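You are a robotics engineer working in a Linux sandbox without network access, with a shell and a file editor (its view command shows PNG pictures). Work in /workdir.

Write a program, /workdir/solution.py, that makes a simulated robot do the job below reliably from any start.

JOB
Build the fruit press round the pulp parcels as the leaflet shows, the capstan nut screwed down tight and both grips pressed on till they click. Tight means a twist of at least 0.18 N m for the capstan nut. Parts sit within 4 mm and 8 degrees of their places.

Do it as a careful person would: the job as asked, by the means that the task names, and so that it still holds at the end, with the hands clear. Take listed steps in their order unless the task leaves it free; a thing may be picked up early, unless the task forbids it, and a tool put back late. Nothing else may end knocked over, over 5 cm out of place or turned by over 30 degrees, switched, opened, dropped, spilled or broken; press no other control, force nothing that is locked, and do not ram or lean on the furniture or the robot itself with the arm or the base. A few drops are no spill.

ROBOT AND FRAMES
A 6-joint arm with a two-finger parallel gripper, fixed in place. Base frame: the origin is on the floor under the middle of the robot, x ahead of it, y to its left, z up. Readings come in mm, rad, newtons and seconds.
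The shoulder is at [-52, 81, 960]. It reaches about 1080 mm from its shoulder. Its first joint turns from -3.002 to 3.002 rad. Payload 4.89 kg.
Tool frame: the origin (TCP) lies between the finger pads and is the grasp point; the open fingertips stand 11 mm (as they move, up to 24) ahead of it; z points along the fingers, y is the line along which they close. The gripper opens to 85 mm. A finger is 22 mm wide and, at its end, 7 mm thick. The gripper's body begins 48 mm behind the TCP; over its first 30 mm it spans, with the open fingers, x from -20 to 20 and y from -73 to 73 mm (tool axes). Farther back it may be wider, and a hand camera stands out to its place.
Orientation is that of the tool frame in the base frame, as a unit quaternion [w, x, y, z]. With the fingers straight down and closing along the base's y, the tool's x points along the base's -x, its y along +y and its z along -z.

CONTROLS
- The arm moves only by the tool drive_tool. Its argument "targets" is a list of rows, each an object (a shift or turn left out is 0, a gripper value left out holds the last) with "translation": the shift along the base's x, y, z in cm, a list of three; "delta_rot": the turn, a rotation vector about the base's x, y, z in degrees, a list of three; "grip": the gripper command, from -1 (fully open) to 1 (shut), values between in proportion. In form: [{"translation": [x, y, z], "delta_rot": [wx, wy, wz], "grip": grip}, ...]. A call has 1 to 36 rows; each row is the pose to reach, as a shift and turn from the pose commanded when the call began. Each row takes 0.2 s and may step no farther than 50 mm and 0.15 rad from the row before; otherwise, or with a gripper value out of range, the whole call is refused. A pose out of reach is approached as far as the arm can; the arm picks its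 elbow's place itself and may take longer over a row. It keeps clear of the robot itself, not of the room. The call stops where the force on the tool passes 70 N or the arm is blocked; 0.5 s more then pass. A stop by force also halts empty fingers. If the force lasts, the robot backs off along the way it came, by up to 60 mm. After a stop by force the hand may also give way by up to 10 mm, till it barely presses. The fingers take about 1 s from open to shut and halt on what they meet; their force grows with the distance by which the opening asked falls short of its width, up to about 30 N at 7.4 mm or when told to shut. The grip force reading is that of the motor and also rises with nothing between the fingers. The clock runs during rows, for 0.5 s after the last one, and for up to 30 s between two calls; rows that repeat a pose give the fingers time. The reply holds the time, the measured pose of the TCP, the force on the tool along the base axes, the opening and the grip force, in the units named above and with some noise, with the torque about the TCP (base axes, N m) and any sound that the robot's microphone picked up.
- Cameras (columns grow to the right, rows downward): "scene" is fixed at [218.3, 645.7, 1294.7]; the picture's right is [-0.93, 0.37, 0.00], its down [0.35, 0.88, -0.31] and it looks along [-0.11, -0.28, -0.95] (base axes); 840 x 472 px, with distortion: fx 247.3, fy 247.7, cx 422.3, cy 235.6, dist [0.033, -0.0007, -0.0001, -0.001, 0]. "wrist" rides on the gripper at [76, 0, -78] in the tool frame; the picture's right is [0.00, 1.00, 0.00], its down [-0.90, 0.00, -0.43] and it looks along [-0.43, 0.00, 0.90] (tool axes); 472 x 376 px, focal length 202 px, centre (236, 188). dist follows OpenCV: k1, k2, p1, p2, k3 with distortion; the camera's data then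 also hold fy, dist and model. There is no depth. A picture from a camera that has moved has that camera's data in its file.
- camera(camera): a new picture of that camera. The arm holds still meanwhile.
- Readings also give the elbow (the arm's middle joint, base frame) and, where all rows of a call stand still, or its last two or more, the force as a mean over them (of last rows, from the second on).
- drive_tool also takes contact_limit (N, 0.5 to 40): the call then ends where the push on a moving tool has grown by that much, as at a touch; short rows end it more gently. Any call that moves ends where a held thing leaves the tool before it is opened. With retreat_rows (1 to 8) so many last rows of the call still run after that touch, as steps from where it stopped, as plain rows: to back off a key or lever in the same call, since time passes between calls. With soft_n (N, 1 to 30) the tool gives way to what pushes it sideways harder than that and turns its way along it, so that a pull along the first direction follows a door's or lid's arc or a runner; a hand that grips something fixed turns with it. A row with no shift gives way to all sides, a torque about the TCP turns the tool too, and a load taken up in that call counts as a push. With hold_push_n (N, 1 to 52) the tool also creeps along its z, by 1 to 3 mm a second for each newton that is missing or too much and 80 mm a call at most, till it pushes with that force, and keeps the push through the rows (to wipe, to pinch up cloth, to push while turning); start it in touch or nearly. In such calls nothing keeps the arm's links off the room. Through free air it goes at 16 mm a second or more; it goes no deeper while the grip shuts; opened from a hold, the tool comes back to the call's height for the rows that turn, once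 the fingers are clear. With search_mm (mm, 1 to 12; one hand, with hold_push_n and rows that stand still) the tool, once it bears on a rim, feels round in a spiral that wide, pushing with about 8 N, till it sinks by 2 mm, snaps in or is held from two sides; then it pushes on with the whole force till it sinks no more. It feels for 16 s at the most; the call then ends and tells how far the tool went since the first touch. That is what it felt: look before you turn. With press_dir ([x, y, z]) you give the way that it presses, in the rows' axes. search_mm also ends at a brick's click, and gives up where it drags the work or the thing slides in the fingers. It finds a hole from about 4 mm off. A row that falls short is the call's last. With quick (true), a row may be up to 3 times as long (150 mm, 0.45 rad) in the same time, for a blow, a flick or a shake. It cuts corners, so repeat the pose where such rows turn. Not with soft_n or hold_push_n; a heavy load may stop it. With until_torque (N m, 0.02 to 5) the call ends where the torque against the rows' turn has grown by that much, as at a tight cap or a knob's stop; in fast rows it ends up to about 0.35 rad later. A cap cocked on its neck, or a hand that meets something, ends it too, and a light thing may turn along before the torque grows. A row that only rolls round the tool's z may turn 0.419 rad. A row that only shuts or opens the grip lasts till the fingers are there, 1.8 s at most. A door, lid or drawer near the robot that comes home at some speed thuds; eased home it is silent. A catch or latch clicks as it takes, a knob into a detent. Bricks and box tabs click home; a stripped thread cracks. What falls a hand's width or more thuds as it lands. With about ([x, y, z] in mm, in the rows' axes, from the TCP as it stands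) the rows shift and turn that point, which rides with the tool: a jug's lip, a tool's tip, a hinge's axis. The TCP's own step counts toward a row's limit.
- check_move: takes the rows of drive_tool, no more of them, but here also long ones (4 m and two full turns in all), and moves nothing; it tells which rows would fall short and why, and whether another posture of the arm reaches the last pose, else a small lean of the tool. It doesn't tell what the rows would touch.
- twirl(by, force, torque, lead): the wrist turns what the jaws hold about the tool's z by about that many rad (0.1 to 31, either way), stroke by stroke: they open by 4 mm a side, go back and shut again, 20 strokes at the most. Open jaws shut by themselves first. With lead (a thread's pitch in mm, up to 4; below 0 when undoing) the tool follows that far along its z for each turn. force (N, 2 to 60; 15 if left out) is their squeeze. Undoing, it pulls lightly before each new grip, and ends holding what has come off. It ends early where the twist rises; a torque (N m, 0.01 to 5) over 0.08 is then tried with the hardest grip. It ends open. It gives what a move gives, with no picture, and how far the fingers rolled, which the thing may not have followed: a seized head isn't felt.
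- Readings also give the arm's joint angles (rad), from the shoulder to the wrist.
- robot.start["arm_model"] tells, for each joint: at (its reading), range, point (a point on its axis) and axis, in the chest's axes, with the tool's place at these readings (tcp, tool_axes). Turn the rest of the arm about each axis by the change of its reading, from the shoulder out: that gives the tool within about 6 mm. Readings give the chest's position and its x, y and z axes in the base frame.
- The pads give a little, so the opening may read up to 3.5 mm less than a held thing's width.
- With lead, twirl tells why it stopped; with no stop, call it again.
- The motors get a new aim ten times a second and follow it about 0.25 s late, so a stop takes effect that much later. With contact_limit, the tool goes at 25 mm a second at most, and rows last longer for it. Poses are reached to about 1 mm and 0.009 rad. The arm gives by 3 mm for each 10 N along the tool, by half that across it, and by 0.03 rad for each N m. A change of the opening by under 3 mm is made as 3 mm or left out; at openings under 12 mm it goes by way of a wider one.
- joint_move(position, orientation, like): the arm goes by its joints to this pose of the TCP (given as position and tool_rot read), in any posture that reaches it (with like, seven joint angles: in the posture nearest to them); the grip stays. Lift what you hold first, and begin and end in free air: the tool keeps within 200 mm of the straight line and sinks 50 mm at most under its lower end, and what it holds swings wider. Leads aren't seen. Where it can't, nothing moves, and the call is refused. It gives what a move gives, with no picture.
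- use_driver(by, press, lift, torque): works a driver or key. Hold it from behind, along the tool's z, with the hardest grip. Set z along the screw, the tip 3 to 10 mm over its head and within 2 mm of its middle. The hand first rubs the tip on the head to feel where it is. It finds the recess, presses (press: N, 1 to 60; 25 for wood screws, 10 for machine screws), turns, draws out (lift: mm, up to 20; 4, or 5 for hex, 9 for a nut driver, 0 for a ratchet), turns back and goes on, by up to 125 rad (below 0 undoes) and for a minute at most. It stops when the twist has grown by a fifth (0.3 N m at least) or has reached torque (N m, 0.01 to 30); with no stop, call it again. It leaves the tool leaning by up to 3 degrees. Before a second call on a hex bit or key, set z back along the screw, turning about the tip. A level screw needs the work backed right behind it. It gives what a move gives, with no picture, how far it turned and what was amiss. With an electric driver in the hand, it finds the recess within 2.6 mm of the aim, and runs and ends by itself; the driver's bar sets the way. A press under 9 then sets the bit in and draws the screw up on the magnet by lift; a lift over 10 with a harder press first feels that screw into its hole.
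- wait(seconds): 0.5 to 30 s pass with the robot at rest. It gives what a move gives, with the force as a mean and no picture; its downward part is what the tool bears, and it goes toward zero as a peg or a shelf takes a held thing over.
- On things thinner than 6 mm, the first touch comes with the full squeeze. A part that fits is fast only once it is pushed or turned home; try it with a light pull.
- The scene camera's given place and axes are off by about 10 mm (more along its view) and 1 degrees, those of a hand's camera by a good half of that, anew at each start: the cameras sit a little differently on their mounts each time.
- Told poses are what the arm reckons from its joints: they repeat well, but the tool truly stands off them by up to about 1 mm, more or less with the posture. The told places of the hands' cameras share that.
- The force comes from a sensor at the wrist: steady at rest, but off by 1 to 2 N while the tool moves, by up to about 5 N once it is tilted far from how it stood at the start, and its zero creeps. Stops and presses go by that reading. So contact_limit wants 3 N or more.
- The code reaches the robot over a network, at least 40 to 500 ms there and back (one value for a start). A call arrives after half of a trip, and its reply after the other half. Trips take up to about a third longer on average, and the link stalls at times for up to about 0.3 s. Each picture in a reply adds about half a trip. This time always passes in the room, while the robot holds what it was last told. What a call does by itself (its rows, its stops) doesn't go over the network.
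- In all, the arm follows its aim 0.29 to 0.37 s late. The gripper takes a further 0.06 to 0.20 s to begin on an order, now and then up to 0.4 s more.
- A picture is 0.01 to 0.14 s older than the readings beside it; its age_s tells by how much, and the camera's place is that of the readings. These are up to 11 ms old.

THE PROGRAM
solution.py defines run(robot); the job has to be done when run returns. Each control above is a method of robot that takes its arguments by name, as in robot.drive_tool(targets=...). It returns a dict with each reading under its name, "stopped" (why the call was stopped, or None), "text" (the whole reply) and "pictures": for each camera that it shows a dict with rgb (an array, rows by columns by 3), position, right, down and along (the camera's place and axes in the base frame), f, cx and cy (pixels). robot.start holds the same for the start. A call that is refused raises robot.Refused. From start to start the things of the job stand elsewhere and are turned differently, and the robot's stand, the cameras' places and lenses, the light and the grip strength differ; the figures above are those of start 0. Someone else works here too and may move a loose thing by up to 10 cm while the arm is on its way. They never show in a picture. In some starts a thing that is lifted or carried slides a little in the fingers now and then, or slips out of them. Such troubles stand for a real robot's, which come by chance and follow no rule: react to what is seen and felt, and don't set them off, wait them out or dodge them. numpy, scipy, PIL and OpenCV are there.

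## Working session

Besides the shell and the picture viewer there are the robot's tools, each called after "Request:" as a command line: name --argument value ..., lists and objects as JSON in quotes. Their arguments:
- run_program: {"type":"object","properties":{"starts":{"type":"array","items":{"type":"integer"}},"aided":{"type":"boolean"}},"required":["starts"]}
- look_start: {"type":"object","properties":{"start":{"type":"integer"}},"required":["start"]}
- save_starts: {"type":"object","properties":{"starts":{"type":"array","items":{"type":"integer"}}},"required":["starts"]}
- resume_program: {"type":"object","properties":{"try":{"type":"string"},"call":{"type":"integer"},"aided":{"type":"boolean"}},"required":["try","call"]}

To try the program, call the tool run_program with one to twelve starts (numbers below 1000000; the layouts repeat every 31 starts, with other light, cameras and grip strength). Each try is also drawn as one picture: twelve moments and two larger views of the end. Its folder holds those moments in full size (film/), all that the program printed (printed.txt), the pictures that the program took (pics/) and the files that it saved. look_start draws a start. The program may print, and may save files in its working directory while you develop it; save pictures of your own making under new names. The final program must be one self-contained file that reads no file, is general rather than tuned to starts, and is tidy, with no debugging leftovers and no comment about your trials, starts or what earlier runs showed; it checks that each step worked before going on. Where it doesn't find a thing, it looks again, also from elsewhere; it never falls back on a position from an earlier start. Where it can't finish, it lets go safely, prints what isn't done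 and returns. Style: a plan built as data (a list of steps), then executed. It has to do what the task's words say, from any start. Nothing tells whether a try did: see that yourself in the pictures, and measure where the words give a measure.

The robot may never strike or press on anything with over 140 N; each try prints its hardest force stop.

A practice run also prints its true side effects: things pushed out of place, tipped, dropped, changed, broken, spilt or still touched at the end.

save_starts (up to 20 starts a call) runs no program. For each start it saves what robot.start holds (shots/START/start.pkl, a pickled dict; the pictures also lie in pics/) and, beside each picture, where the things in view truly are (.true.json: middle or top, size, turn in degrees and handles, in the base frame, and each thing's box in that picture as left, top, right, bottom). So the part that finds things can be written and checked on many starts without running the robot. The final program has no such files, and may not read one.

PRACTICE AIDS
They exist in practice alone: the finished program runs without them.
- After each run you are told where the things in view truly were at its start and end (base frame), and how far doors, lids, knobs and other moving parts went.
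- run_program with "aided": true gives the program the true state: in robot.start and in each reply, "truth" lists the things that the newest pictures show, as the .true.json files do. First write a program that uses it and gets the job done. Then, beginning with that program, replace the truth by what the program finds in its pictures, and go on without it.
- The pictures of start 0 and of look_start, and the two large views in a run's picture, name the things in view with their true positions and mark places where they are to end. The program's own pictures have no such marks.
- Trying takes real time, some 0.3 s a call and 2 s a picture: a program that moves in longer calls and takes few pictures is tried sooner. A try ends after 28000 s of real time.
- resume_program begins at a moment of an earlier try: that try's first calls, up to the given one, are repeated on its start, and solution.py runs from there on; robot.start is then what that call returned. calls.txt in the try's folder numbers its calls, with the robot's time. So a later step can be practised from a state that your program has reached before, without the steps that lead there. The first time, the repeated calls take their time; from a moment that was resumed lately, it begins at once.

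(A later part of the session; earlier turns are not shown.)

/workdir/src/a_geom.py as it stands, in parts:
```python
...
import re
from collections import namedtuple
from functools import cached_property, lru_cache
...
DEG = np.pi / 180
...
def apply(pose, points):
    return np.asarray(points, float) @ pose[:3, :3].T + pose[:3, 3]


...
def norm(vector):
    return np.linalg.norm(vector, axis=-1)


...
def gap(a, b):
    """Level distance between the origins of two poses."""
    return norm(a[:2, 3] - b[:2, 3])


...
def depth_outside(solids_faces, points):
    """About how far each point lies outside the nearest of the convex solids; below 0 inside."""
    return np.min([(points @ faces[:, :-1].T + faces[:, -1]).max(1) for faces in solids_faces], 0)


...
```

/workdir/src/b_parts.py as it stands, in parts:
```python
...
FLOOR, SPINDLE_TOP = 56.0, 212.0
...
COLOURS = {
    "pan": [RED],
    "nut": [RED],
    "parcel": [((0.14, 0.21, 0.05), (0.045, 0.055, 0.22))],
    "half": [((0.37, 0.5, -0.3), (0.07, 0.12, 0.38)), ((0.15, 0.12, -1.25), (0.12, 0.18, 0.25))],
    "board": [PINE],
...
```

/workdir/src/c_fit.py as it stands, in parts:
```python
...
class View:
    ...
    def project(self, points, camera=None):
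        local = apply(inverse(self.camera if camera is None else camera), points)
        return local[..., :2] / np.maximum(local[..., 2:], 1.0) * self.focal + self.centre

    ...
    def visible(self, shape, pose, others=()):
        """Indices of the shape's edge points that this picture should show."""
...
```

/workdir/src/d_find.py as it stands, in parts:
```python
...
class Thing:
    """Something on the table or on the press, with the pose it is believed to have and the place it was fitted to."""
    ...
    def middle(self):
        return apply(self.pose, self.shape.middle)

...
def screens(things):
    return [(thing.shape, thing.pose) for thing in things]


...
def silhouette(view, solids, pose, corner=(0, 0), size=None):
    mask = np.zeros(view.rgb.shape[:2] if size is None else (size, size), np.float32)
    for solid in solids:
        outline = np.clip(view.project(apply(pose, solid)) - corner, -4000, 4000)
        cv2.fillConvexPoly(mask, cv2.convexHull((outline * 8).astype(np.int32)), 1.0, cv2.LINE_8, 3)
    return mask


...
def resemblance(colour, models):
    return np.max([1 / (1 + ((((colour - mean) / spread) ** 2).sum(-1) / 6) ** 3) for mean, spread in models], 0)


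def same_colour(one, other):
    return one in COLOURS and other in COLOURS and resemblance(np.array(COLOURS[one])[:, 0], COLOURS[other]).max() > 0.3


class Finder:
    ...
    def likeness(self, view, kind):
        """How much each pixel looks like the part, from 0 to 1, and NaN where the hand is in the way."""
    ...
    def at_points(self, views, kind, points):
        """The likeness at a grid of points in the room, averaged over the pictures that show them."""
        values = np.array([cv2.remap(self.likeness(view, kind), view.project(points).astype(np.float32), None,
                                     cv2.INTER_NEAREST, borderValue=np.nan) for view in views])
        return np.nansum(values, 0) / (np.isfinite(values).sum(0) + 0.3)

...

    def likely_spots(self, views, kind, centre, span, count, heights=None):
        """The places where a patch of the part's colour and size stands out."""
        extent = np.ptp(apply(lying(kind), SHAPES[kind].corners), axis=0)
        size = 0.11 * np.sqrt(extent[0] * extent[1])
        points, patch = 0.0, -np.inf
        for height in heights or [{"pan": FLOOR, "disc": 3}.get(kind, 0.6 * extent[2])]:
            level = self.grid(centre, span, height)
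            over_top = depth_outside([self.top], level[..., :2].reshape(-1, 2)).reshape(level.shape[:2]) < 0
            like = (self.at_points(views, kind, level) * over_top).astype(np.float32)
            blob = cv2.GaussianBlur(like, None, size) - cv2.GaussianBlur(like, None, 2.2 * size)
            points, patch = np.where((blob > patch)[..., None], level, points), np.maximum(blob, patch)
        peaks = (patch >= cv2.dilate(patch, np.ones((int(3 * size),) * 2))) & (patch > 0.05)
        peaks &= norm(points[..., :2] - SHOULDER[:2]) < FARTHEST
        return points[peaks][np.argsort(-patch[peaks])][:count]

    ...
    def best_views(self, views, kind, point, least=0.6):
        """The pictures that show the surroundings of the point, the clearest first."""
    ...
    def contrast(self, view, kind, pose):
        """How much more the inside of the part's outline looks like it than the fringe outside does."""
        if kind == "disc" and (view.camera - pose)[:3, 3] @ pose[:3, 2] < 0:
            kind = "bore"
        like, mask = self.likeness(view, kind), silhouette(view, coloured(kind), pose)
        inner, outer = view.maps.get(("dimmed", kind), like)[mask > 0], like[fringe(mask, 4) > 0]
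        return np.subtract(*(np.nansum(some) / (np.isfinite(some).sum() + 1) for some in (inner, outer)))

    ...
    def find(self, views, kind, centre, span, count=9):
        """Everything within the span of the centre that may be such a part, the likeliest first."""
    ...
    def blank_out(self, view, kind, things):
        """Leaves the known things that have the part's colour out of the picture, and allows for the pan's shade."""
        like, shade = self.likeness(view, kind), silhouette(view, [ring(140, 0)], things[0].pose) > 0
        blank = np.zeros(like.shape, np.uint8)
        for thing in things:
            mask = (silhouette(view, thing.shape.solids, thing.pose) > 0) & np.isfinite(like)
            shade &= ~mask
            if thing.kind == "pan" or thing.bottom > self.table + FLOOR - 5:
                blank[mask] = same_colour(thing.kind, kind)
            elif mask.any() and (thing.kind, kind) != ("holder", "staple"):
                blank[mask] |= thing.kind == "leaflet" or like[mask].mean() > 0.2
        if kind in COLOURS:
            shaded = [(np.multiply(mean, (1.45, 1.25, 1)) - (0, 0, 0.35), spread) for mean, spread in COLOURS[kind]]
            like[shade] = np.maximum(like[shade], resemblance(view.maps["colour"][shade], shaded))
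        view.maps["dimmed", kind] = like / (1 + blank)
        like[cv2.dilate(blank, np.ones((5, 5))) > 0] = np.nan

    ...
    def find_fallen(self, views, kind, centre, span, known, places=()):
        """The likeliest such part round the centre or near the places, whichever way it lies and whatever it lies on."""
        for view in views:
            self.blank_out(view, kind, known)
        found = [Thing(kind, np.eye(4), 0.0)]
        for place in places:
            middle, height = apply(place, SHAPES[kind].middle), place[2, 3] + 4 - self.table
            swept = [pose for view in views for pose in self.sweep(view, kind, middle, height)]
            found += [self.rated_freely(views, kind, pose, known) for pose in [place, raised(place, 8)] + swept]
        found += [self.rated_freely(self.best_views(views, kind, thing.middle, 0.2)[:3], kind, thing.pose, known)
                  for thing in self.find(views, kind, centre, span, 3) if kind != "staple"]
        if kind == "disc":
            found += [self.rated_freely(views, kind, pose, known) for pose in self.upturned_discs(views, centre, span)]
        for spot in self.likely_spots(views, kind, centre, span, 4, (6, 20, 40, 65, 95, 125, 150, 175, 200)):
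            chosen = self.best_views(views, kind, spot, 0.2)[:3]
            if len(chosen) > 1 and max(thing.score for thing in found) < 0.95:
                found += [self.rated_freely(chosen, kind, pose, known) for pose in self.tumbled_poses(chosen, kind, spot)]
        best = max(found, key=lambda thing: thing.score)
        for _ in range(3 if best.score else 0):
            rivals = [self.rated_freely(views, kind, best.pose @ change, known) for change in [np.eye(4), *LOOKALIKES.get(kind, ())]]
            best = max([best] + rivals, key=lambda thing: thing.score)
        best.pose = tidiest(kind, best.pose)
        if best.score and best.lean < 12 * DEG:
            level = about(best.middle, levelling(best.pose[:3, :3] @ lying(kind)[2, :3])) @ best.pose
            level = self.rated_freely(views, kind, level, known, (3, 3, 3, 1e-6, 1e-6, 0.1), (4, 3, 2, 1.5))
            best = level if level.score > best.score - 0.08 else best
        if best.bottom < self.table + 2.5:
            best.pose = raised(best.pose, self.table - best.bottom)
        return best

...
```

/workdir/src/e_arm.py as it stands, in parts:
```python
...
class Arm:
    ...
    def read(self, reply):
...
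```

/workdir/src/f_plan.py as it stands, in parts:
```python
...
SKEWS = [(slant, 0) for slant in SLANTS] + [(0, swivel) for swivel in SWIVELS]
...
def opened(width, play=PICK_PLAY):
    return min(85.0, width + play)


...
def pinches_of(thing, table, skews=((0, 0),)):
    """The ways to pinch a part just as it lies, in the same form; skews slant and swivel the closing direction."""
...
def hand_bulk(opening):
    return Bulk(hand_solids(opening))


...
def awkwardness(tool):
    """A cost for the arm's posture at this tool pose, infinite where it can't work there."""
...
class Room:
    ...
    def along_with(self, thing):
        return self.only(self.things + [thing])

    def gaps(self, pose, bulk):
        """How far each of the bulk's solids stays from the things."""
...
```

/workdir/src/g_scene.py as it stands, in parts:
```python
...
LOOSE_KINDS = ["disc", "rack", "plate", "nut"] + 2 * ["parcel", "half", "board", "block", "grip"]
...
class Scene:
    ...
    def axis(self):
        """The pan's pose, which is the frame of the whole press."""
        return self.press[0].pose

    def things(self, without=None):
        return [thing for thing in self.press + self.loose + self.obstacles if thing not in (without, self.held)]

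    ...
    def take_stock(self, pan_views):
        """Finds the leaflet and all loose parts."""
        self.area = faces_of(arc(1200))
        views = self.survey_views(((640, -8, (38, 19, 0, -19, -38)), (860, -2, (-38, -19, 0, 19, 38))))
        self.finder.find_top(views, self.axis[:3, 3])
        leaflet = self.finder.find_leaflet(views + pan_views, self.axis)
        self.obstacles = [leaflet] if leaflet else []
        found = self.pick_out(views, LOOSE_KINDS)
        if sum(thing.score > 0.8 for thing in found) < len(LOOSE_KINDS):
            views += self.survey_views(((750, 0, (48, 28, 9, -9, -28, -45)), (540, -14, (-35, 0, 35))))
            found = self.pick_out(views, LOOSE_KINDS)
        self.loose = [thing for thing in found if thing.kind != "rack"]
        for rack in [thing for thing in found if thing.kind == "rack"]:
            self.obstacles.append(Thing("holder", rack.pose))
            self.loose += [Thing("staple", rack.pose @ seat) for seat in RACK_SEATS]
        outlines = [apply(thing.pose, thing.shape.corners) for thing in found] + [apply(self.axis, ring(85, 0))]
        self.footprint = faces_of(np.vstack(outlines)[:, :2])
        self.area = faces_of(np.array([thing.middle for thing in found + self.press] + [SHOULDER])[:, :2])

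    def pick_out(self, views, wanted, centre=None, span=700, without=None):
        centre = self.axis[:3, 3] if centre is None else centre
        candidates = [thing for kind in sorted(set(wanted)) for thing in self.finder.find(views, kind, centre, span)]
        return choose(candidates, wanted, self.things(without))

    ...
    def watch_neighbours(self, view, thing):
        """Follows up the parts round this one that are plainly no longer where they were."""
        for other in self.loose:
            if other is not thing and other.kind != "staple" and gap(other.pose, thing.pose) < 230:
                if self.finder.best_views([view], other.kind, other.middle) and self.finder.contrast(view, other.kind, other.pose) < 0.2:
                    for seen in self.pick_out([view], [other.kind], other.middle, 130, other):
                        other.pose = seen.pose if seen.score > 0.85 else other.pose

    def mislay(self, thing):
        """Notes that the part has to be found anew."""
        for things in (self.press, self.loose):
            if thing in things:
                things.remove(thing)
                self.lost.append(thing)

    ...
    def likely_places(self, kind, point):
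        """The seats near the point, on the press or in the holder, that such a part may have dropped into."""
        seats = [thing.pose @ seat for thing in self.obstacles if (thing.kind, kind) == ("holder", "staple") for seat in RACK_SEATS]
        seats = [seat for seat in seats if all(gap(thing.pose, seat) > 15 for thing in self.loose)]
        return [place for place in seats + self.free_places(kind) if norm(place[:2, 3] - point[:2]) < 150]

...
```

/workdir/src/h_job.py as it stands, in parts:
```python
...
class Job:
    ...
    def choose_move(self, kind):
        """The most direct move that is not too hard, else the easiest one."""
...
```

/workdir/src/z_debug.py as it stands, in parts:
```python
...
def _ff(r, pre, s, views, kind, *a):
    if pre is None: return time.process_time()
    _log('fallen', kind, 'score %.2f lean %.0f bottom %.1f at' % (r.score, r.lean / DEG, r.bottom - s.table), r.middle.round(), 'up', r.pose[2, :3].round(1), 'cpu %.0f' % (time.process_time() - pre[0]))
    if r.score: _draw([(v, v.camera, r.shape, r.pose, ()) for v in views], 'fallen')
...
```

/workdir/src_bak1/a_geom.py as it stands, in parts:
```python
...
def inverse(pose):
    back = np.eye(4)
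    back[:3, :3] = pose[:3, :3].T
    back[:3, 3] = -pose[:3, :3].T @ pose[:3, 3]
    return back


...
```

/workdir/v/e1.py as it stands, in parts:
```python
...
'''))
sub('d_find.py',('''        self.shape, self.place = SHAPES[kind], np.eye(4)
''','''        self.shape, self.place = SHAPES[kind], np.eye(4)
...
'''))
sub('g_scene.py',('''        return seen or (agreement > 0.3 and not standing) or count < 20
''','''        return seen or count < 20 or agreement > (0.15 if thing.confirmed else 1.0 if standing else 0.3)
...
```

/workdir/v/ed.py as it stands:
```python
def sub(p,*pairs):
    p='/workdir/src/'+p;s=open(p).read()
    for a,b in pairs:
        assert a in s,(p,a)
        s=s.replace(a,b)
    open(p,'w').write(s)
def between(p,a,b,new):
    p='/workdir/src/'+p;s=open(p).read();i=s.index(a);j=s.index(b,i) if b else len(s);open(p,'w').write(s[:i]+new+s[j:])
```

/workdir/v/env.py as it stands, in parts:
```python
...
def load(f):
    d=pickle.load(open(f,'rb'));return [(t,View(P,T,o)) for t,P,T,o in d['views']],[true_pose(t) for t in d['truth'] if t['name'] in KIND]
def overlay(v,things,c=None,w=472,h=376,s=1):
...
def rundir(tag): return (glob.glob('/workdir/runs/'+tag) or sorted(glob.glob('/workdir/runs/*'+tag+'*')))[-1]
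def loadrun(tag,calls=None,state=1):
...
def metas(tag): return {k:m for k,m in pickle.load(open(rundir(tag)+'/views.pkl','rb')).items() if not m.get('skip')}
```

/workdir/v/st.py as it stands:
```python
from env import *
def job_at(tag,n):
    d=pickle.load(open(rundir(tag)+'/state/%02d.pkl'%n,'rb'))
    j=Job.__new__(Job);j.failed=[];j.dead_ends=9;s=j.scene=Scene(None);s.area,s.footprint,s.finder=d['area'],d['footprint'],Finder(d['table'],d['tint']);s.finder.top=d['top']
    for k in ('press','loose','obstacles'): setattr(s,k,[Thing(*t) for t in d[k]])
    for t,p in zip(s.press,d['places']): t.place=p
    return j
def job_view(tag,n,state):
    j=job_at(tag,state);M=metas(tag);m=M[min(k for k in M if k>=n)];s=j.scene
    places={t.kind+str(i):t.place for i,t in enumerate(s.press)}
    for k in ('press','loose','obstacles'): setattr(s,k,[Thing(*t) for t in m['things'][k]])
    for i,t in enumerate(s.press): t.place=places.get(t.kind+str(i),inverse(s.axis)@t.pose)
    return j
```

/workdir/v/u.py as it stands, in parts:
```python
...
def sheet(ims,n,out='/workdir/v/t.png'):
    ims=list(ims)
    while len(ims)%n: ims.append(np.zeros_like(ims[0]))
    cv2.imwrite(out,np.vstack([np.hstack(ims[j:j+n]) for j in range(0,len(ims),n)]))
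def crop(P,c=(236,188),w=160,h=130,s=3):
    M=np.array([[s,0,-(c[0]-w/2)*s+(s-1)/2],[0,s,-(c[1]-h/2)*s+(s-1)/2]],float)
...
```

```bash
cd /workdir/v; export OMP_NUM_THREADS=1; python3 - <<'E'
from ed import *
sub('g_scene.py',('''        self.loose = [thing for thing in found if thing.kind != "rack"]
''','''        # A part that is still missing may lie next to one of its own colour.
        self.loose = list(found)
        missing = list((Counter(LOOSE_KINDS) - Counter(thing.kind for thing in found)).elements())
        for view, kind in itertools.product(views, set(missing)):
            self.finder.blank_out(view, kind, self.things())
        found += [thing for thing in self.pick_out(views, missing) if thing.score > 0.8]
        self.loose = [thing for thing in found if thing.kind != "rack"]
'''))
between('g_scene.py','''        for other in self.loose:
            if other is not thing and other.kind != "staple"''','''    def mislay''','''        def gone(part):
            shown, showable = (len(view.visible(part.shape, part.pose, screens(some))) for some in (self.things(part), ()))
            return (self.finder.best_views([view], part.kind, part.middle) and shown > 0.6 * showable
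                    and self.finder.contrast(view, part.kind, part.pose) < 0.2)

        for other in self.loose:
            if other is not thing and other.kind != "staple" and gap(other.pose, thing.pose) < 230 and gone(other):
                for seen in self.pick_out([view], [other.kind], other.middle, 130, other):
                    if seen.score > 0.85 and norm(seen.middle - other.middle) < 130:
                        other.pose = seen.pose

''')
E
grep -n "^from\|^import" ../src/a_geom.py; sed -i 's/^from collections import namedtuple/from collections import Counter, namedtuple/' ../src/a_geom.py; grep "fallen" ../runs/048_start205/log.txt | tail -9 | cut -c1-110
cat > t45.py <<'E'
from st import *
tag,kind,state=sys.argv[1],sys.argv[2],int(sys.argv[3]);P=np.array(eval(sys.argv[4]),float);ims=[]
for n in map(int,sys.argv[5:]):
    M=metas(tag);ns=sorted(k for k in M if k<=n)[-3:];V,_=loadrun(tag,ns);j=job_view(tag,ns[-1],state);s=j.scene;F=s.finder;vs=list(V.values())
    for v in vs: F.blank_out(v,kind,s.things())
    for v in vs:
        c=v.project(P);L=F.likeness(v,kind);im=np.dstack([np.nan_to_num(L)*255]*3).astype('u1');im[np.isnan(L)]=(0,0,120)
        ims.append(np.vstack([u.crop(dict(rgb=v.rgb),c,90,90,3),u.crop(dict(rgb=im),c,90,90,3)]))
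    print(F.likely_spots(vs,kind,P,240,6,(6,20,40,65,95,125,150,175,200)).round())
u.sheet(ims,6)
E
python3 t45.py 048_start205 grip 14 "[549,-572,889]" 343 558
```

```text
2:import itertools
3:import re
4:from collections import namedtuple
5:from functools import cached_property, lru_cache
7:import cv2
8:import numpy as np
9:from numpy.linalg import inv as inverse
10:from scipy.spatial import ConvexHull, cKDTree
11:from scipy.spatial.transform import Rotation
[551 1444s] fallen grip score 0.00 lean 86 bottom 0.0 at [  0.   0. 760.] up [0. 0. 1.] cpu 2
[557 1460s] fallen grip score 0.36 lean 21 bottom 110.1 at [ 297. -467.  865.] up [ 0.1  1.  -0.3] cpu 4
[563 1481s] fallen grip score 0.00 lean 86 bottom 0.0 at [  0.   0. 760.] up [0. 0. 1.] cpu 3
[569 1495s] fallen grip score 0.55 lean 33 bottom 124.5 at [ 525. -516.  884.] up [-0.   0.8  0.6] cpu 4
[575 1513s] fallen grip score 0.00 lean 86 bottom 0.0 at [  0.   0. 760.] up [0. 0. 1.] cpu 4
[581 1528s] fallen grip score 0.30 lean 35 bottom 56.0 at [ 476. -258.  816.] up [0.1 0.8 0.6] cpu 5
[588 1559s] fallen grip score 0.59 lean 0 bottom 0.0 at [ 162. -573.  750.] up [-0.   1.   0.1] cpu 3
[594 1579s] fallen grip score 0.29 lean 27 bottom 135.8 at [ 234. -590.  892.] up [-0.   0.9 -0.4] cpu 3
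[600 1600s] fallen grip score 0.00 lean 86 bottom 0.0 at [  0.   0. 760.] up [0. 0. 1.] cpu 0
[[ 363. -533.  745.]
 [ 579. -371.  939.]
 [ 603. -335.  914.]
 [ 333. -431.  779.]
 [ 402. -368.  939.]
 [ 357. -407.  779.]]
[[ 309. -443.  779.]
 [ 561. -335.  914.]
 [ 540. -374.  939.]
 [ 426. -335.  804.]
 [ 447. -374.  914.]
 [ 438. -401.  939.]]
```

View /workdir/v/t.png

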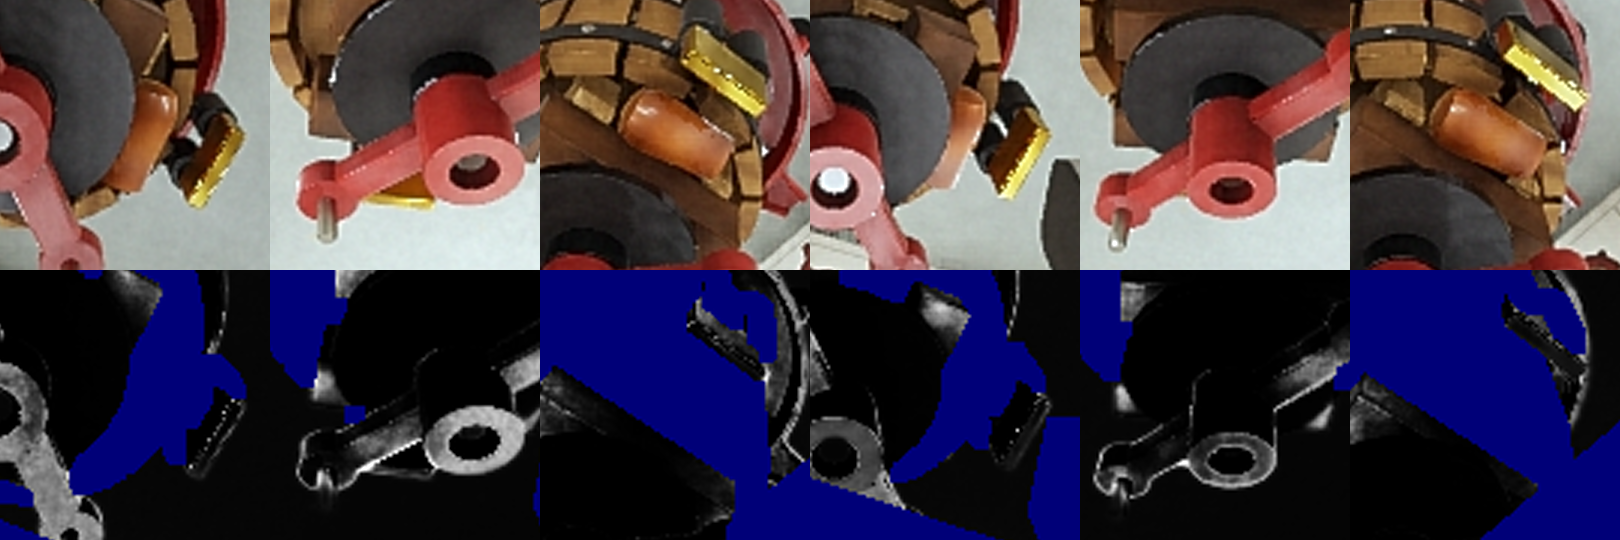

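```bash
cd /workdir/v; export OMP_NUM_THREADS=1; sed -n '/^COLOURS/,/^}/p' ../src/b_parts.py; cat > t46.py <<'E'
from st import *
print([(a,b) for a in COLOURS for b in COLOURS if a!=b and same_colour(a,b)])
ims=[]
for tag,n,P in (('048_start205',343,(549,-572,889)),('047_start271',None,None)):
    M=metas(tag)
    if n is None:
        n=[int(l[1:].split()[0]) for l in open(rundir(tag)+'/log.txt') if 'fallen grip' in l][0]
    ns=sorted(k for k in M if k<=n)[-3:];V,_=loadrun(tag,ns);j=job_view(tag,ns[-1],14);s=j.scene;F=s.finder
    P=apply(s.axis,(0,0,150))
    for v in V.values():
        c=v.project(P);L=F.likeness(v,'grip');col=v.maps['colour']
        r=np.clip((col[...,0]-.2)/.6,0,1);g=np.clip((col[...,0]-.5*col[...,1])/.6,0,1)
        ims.append(np.vstack([u.crop(dict(rgb=x),c,140,130,2) for x in [v.rgb]+[np.dstack([np.nan_to_num(y)*255]*3).astype('u1') for y in (L,np.clip(L-F.likeness(v,'half'),0,1),g)]]))
u.sheet(ims,6)
E
python3 t46.py
```

```text
COLOURS = {
    "pan": [RED],
    "nut": [RED],
    "parcel": [((0.14, 0.21, 0.05), (0.045, 0.055, 0.22))],
    "half": [((0.37, 0.5, -0.3), (0.07, 0.12, 0.38)), ((0.15, 0.12, -1.25), (0.12, 0.18, 0.25))],
    "board": [PINE],
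    "holder": [PINE],
    "rack": [PINE] + BRASS,
    "staple": BRASS,
    "block": [((0.42, 0.32, -0.6), (0.075, 0.09, 0.36))],
    "plate": [IRON],
    "grip": [((0.46, 0.38, 0.0), (0.12, 0.17, 0.2))],
    "leaflet": [((0.45, 0.2, -0.3), (0.17, 0.17, 0.6)), ((0.2, 0.2, -0.1), (0.05, 0.1, 0.5))],
}
[('pan', 'nut'), ('nut', 'pan'), ('parcel', 'board'), ('parcel', 'holder'), ('parcel', 'rack'), ('parcel', 'leaflet'), ('half', 'board'), ('half', 'holder'), ('half', 'rack'), ('half', 'block'), ('half', 'plate'), ('half', 'grip'), ('half', 'leaflet'), ('board', 'half'), ('board', 'holder'), ('board', 'rack'), ('board', 'grip'), ('board', 'leaflet'), ('holder', 'half'), ('holder', 'board'), ('holder', 'rack'), ('holder', 'grip'), ('holder', 'leaflet'), ('rack', 'half'), ('rack', 'board'), ('rack', 'holder'), ('rack', 'staple'), ('rack', 'grip'), ('rack', 'leaflet'), ('staple', 'rack'), ('block', 'half'), ('block', 'leaflet'), ('plate', 'half'), ('grip', 'half'), ('grip', 'block'), ('grip', 'leaflet'), ('leaflet', 'pan'), ('leaflet', 'nut'), ('leaflet', 'parcel'), ('leaflet', 'half'), ('leaflet', 'board'), ('leaflet', 'holder'), ('leaflet', 'rack'), ('leaflet', 'block'), ('leaflet', 'grip')]
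```

View /workdir/v/t.png

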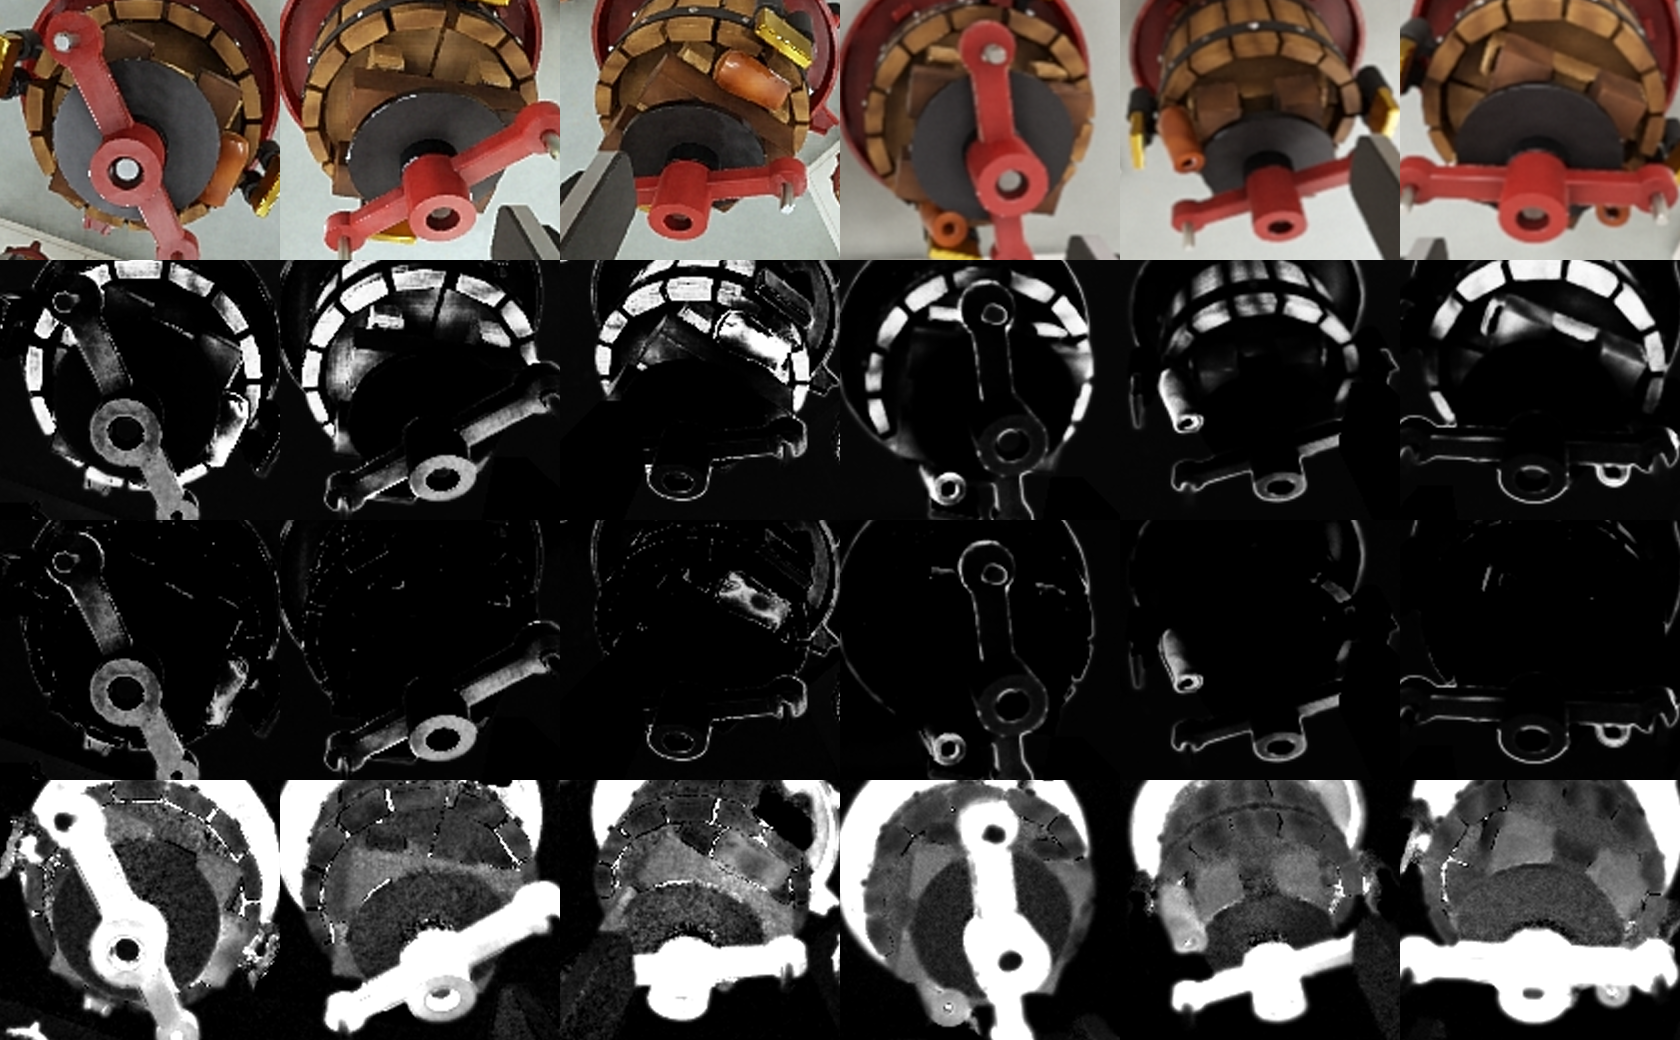

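```bash
cd /workdir/v; export OMP_NUM_THREADS=1; python3 - <<'E'
from ed import *
between('d_find.py','''        blank = np.zeros(like.shape, np.uint8)
        for thing in things:''','''        view.maps["dimmed", kind]''','''        blank, basket = np.zeros(like.shape, np.uint8), np.zeros(like.shape, bool)
        for thing in things:
            mask = (silhouette(view, thing.shape.solids, thing.pose) > 0) & np.isfinite(like)
            shade &= ~mask
            on_press = thing.kind == "pan" or thing.bottom > self.table + FLOOR - 5
            if on_press and kind == "grip":
                basket |= mask & (thing.kind in ("half", "board"))
                blank[mask] = thing.kind in ("nut", "grip")
            elif on_press:
                blank[mask] = same_colour(thing.kind, kind)
            elif mask.any() and (thing.kind, kind) != ("holder", "staple"):
                blank[mask] |= thing.kind == "leaflet" or like[mask].mean() > 0.2
        if kind in COLOURS:
            shaded = [(np.multiply(mean, (1.45, 1.25, 1)) - (0, 0, 0.35), spread) for mean, spread in COLOURS[kind]]
            like[shade | basket] = np.maximum(like, resemblance(view.maps["colour"], shaded))[shade | basket]
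            like[basket] = np.clip(1.5 * (like - self.likeness(view, "half"))[basket], 0, 1)
''')
sub('d_find.py',('''            over_top = depth_outside([self.top], level[..., :2].reshape(-1, 2)).reshape(level.shape[:2]) < 0
            like = (self.at_points(views, kind, level) * over_top).astype(np.float32)
''','''            borne = depth_outside([self.top], level[..., :2].reshape(-1, 2)).reshape(level.shape[:2]) < 0
            if press is not None and height > 70:
                borne &= norm(level[..., :2] - press[:2, 3]) < 150
            like = (self.at_points(views, kind, level) * borne).astype(np.float32)
'''),('def likely_spots(self, views, kind, centre, span, count, heights=None):\n        """The places where a patch of the part\'s colour and size stands out."""',
'def likely_spots(self, views, kind, centre, span, count, heights=None, press=None):\n        """The places where a patch of the part\'s colour and size stands out; high ones only by the press, if it is given."""'),
('(6, 20, 40, 65, 95, 125, 150, 175, 200)):','(6, 20, 40, 65, 95, 125, 150, 175, 200), known[0].pose):'))
E
cat > t47.py <<'E'
from st import *
ims=[]
for a in sys.argv[3:]:
    tag,n=a.split(':');n=int(n);kind=sys.argv[1]
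    M=metas(tag);ns=sorted(k for k in M if k<=n)[-3:];V,_=loadrun(tag,ns);j=job_view(tag,ns[-1],int(sys.argv[2]));s=j.scene;F=s.finder;vs=list(V.values())
    if '205' in tag:
        s.loose=[Thing('grip',F.find(vs,'grip',np.array([369,-535,740]),30)[0].pose)] if n<350 else s.loose
    P=apply(s.axis,(0,0,100));t0=time.time()
    t=F.find_fallen(vs,kind,P,240,s.things(),s.likely_places(kind,P));print(tag,n,'score %.2f lean %.0f'%(t.score,t.lean/DEG),t.middle.round(),round(time.time()-t0))
    for v in vs:
        c=v.project(apply(s.axis,(0,0,150)));L=F.likeness(v,kind);im=np.dstack([np.nan_to_num(L)*255]*3).astype('u1');im[np.isnan(L)]=(0,0,120)
        ims.append(np.vstack([overlay(v,[(kind,t.pose)],c,140,130,2),u.crop(dict(rgb=im),c,140,130,2)]))
    if t.score>.5:
        s.loose.append(t);s.parts=lambda k:[t]
        try: m=j.choose_move(kind);print('move cost %.1f'%m.cost,m.target[:3,3].round(),m.back.round(),m.out.round())
        except Trouble as e: print(e)
u.sheet(ims,6)
E
grep "fallen grip" ../runs/047_start271/log.txt | head -3 | cut -c1-100; n=$(grep -m1 "fallen grip" ../runs/047_start271/log.txt | cut -c2-4); python3 t47.py grip 14 048_start205:343 047_start271:$n 048_start205:557
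```

```text
[365 1004s] fallen grip score 0.18 lean 45 bottom 31.6 at [405. 302. 792.] up [-0.1  0.7 -0.7] cpu 3
[387 1062s] fallen grip score 0.18 lean 0 bottom 0.0 at [435. 205. 751.] up [-0.   1.   0.1] cpu 4
[393 1081s] fallen grip score 0.25 lean 9 bottom 98.8 at [-163.  849.  850.] up [ 0.1  1.  -0. ] cpu
Still running in the background as job /tmp/bash_jobs.1000/94bdacc80c18 (pid 18332).
```

View /workdir/v/t.png

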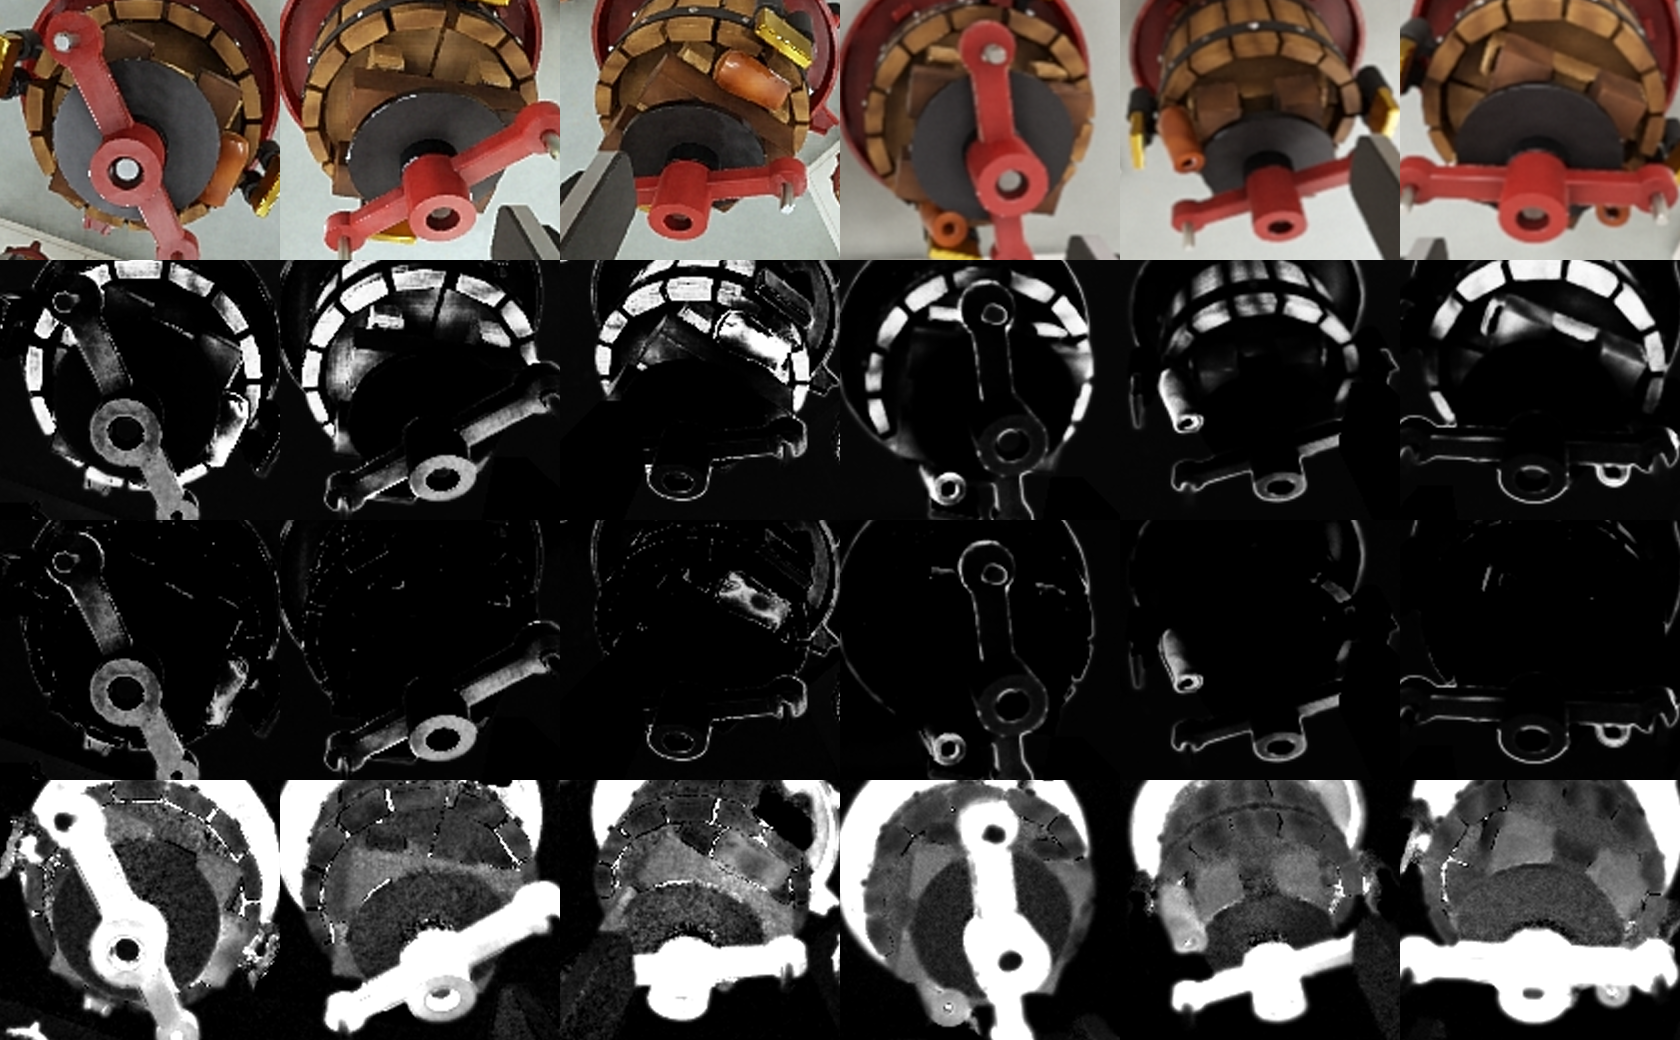

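```bash
ps aux | grep t47 | head -3; free -m; pkill -INT -f "python3 t47.py"; sleep 3; cat /tmp/bash_jobs.1000/94bdacc80c18/stdout | tail -8; tail -22 /tmp/bash_jobs.1000/94bdacc80c18/stderr | cut -c1-170
```

```text
agent    18365  0.0  0.0   4320  2672 ?        S    01:25   0:00 grep t47
               total        used        free      shared  buff/cache   available
Mem:            3984         511        3305          13         418        3473
Swap:              0           0           0
[365 1004s] fallen grip score 0.18 lean 45 bottom 31.6 at [405. 302. 792.] up [-0.1  0.7 -0.7] cpu 3
[387 1062s] fallen grip score 0.18 lean 0 bottom 0.0 at [435. 205. 751.] up [-0.   1.   0.1] cpu 4
[393 1081s] fallen grip score 0.25 lean 9 bottom 98.8 at [-163.  849.  850.] up [ 0.1  1.  -0. ] cpu
```

```bash
pkill -9 -f "t47.py"; cd /workdir/v; export OMP_NUM_THREADS=1; sed -i '1i import faulthandler;faulthandler.dump_traceback_later(100,exit=True)' t47.py; python3 -u t47.py grip 14 048_start205:343 047_start271:365 048_start205:557 2>&1 | cut -c1-150 | tail -22
```

```text
048_start205 343 score 1.04 lean 0 [ 549. -571.  888.] 5
Timeout (0:01:40)!
Thread 0x00007f6d8870e780 (most recent call first):
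  File "/workdir/src/a_geom.py", line 52 in norm
  File "/workdir/src/f_plan.py", line 209 in arm_is_clear
  File "/workdir/src/f_plan.py", line 219 in crowding
  File "/workdir/src/f_plan.py", line 395 in <genexpr>
  File "/workdir/src/f_plan.py", line 396 in <genexpr>
  File "/workdir/src/f_plan.py", line 396 in best_pinch
  File "/workdir/src/h_job.py", line 103 in <genexpr>
  File "/workdir/src/f_plan.py", line 58 in cheapest
  File "/workdir/src/h_job.py", line 103 in ways_to_fit
  File "/workdir/src/h_job.py", line 130 in choose_move
  File "/workdir/v/t47.py", line 16 in <module>
```

```bash
cd /workdir/v; export OMP_NUM_THREADS=1; grep -n "^ROUND\|ROUND =\|^def alike" -A7 ../src/b_parts.py | head -30; python3 - <<'E'
s=open('t47.py').read()
s=s.replace("faulthandler.dump_traceback_later(100,exit=True)","faulthandler.dump_traceback_later(500,exit=True)")
s=s[:s.index("    if t.score>.5:")]+"    if t.score>.5: pickle.dump(([(x.kind,x.pose) for x in s.things()],t.pose),open('g_%s_%d.pkl'%(tag[:3],n),'wb'))\nu.sheet(ims,6)\n"
open('t47.py','w').write(s)
E
python3 -u t47.py grip 14 048_start205:343 047_start271:365 048_start205:557 2>&1 | cut -c1-150 | tail
```

```text
88:ROUND = 24
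89-SYMMETRY = {"disc": ROUND, "plate": ROUND, "grip": ROUND, "block": 2, "staple": 2, "nut": 2, "rack": 2, "holder": 2}
90-# How a part lies on the table where it does not stand on its base.
91-LYING = {"grip": shift(0, 21, 9.6) @ turn(x=86.1 * DEG)}
92-# Turns that put another face up and still leave a part the same.
93-FLIPS = {"parcel": [about((0, 0, 29), turn(y=np.pi))],
94-         "block": [about((0, 0, 11.95), turn(x=k * np.pi / 2)) for k in (1, 2, 3)]}
95-# Changes of pose that leave a part's outline much the same.
--
130:def alike(kind, pose):
131-    """The poses, turned about its z axis, in which the part looks just the same."""
132-    count = SYMMETRY.get(kind, 1)
133-    return [pose @ turn(z=2 * np.pi * k / count) for k in range(count)]
134-
135-
136-def tidiest(kind, pose):
137-    """Of the poses in which the part looks just the same, the one nearest to how it is laid out."""
048_start205 343 score 1.04 lean 0 [ 549. -571.  888.] 5
047_start271 365 score 0.42 lean 0 [356. 302. 751.] 6
048_start205 557 score 1.04 lean 0 [ 549. -572.  888.] 5
```

View /workdir/v/t.png

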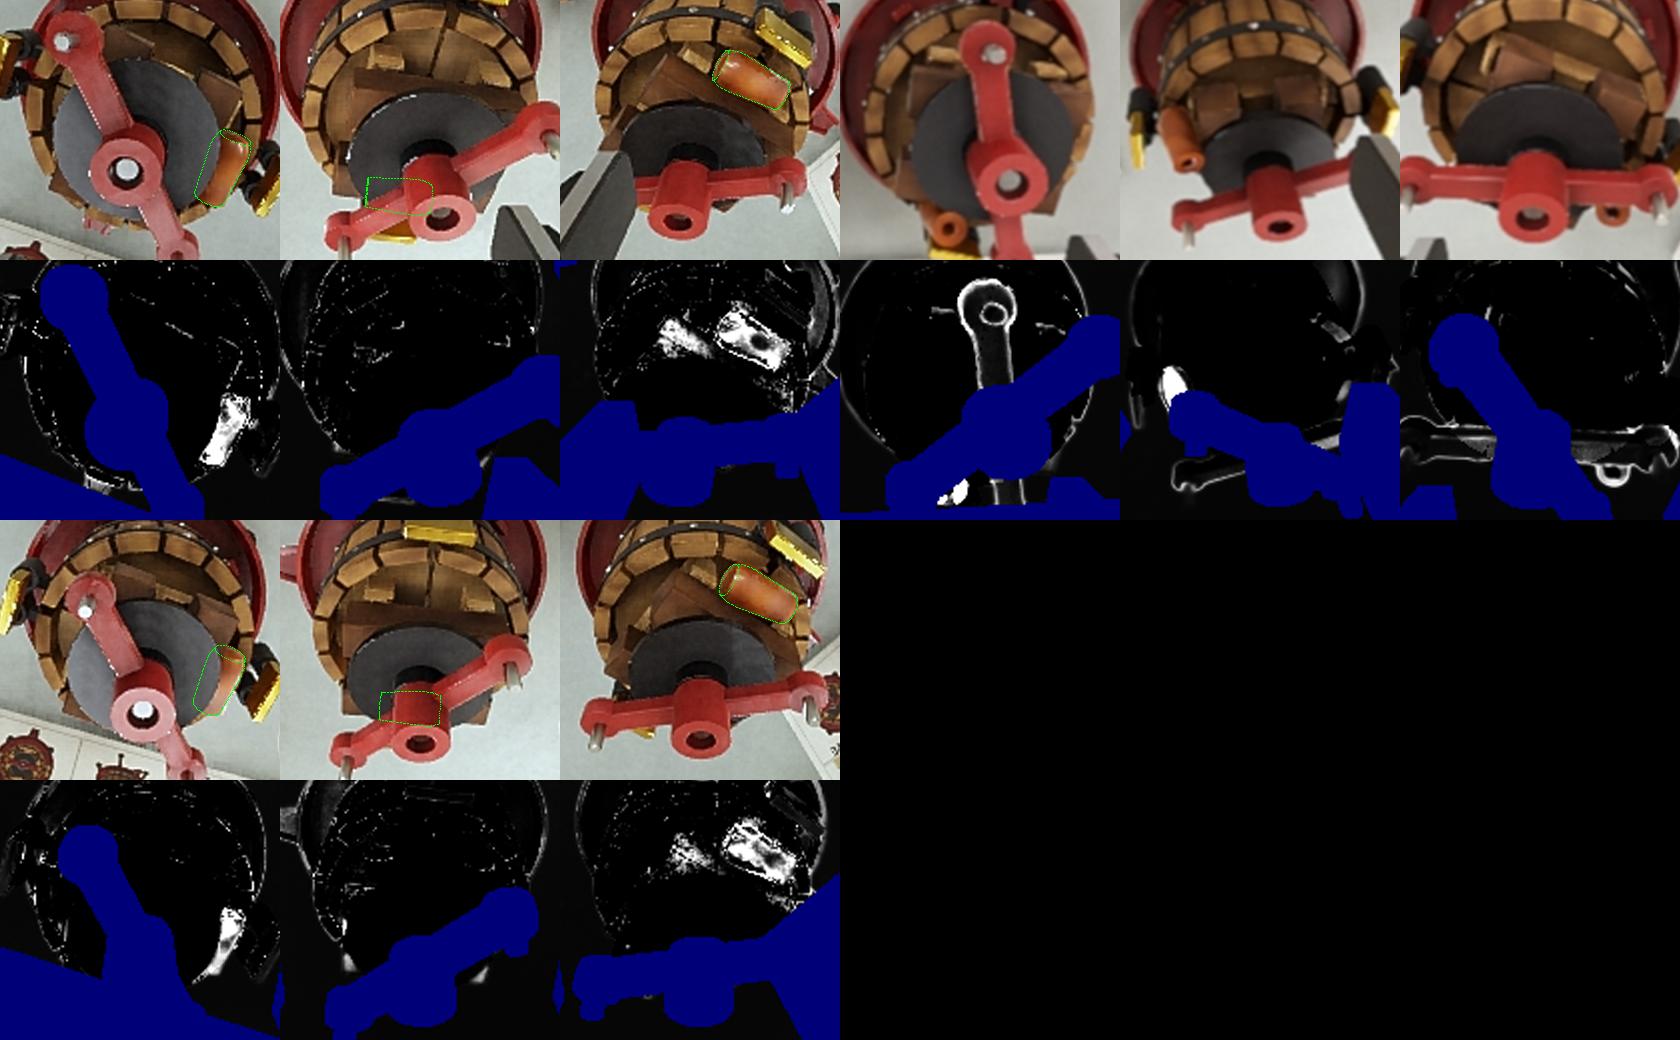

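```bash
cd /workdir/v; export OMP_NUM_THREADS=1; cat > t48.py <<'E'
import faulthandler;faulthandler.dump_traceback_later(400,exit=True)
from st import *
j=job_at('048_start205',14);s=j.scene;th,T=pickle.load(open('g_048_343.pkl','rb'));t=Thing('grip',T);s.loose=[t]
print((inverse(s.axis)@T).round(2),apply(inverse(s.axis),t.middle))
room=s.room(t);crowded=room.along_with(t)
for sk in (((0,0),),SKEWS):
    t0=time.time();P=pinches_of(t,room.table,sk);print(len(P),time.time()-t0)
    res=[]
    for c,g,w in P:
        tool=T@g
        if awkwardness(tool)<np.inf:
            gp=crowded.gaps(tool,hand_bulk(round(opened(w))));res.append((min(gp[:2].min(),gp[2:].min()-2),w,tool[:3,2],tool[:3,1],gp))
    res.sort(key=lambda r:-r[0]);print(len(res),time.time()-t0)
    for r in res[:5]: print('%.1f w%.0f'%r[:2],(s.axis[:3,:3].T@r[2]).round(2),(s.axis[:3,:3].T@r[3]).round(2),r[4].round(0))
E
python3 -u t48.py 2>&1 | cut -c1-170
```

```text
[[ -1.     0.01  -0.09  53.51]
 [ -0.09  -0.07   0.99 -21.76]
 [ -0.     1.     0.07 148.62]
 [  0.     0.     0.     1.  ]] [ 51.58414937  -1.24946043 150.02167392]
904 0.28731322288513184
612 6.26683235168457
-3.4 w41 [-0.71 -0.02 -0.7 ] [ 0.09 -0.99 -0.07] [-3. -3. 14. 14. 14. 14. 20. 32. 50. 60. 27. 65. 57. 87. 98.]
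-3.4 w41 [-0.71 -0.02 -0.7 ] [ 0.09 -0.99 -0.07] [-3. -3. 14. 14. 14. 14. 20. 32. 50. 60. 27. 65. 57. 87. 98.]
-3.4 w41 [-0.71 -0.02 -0.7 ] [ 0.09 -0.99 -0.07] [-3. -3. 14. 14. 14. 14. 20. 32. 50. 60. 27. 65. 57. 87. 98.]
-3.4 w41 [-0.71 -0.02 -0.7 ] [ 0.09 -0.99 -0.07] [-3. -3. 14. 14. 14. 14. 20. 32. 50. 60. 27. 65. 57. 87. 98.]
-3.4 w41 [-0.71 -0.02 -0.7 ] [ 0.09 -0.99 -0.07] [-3. -3. 14. 14. 14. 14. 20. 32. 50. 60. 27. 65. 57. 87. 98.]
5928 3.6420931816101074
5928 53.1691255569458
-3.0 w44 [-0.48 -0.14 -0.86] [-0.09  0.99 -0.11] [-3.  0. 14.  8. 14.  2. 23. 11. 58. 40. 23. 57. 58. 58. 71.]
-3.0 w44 [-0.69 -0.14 -0.71] [-0.09  0.99 -0.11] [-3.  1. 16. 15. 16.  9. 28. 17. 59. 52. 28. 68. 63. 71. 82.]
-3.0 w44 [-0.48 -0.14 -0.86] [-0.09  0.99 -0.11] [-3.  0. 14.  8. 14.  2. 23. 11. 58. 40. 23. 57. 58. 58. 71.]
-3.0 w44 [-0.69 -0.14 -0.71] [-0.09  0.99 -0.11] [-3.  1. 16. 15. 16.  9. 28. 17. 59. 52. 28. 68. 63. 71. 82.]
-3.0 w44 [-0.48 -0.14 -0.86] [-0.09  0.99 -0.11] [-3.  0. 14.  8. 14.  2. 23. 11. 58. 40. 23. 57. 58. 58. 71.]
```

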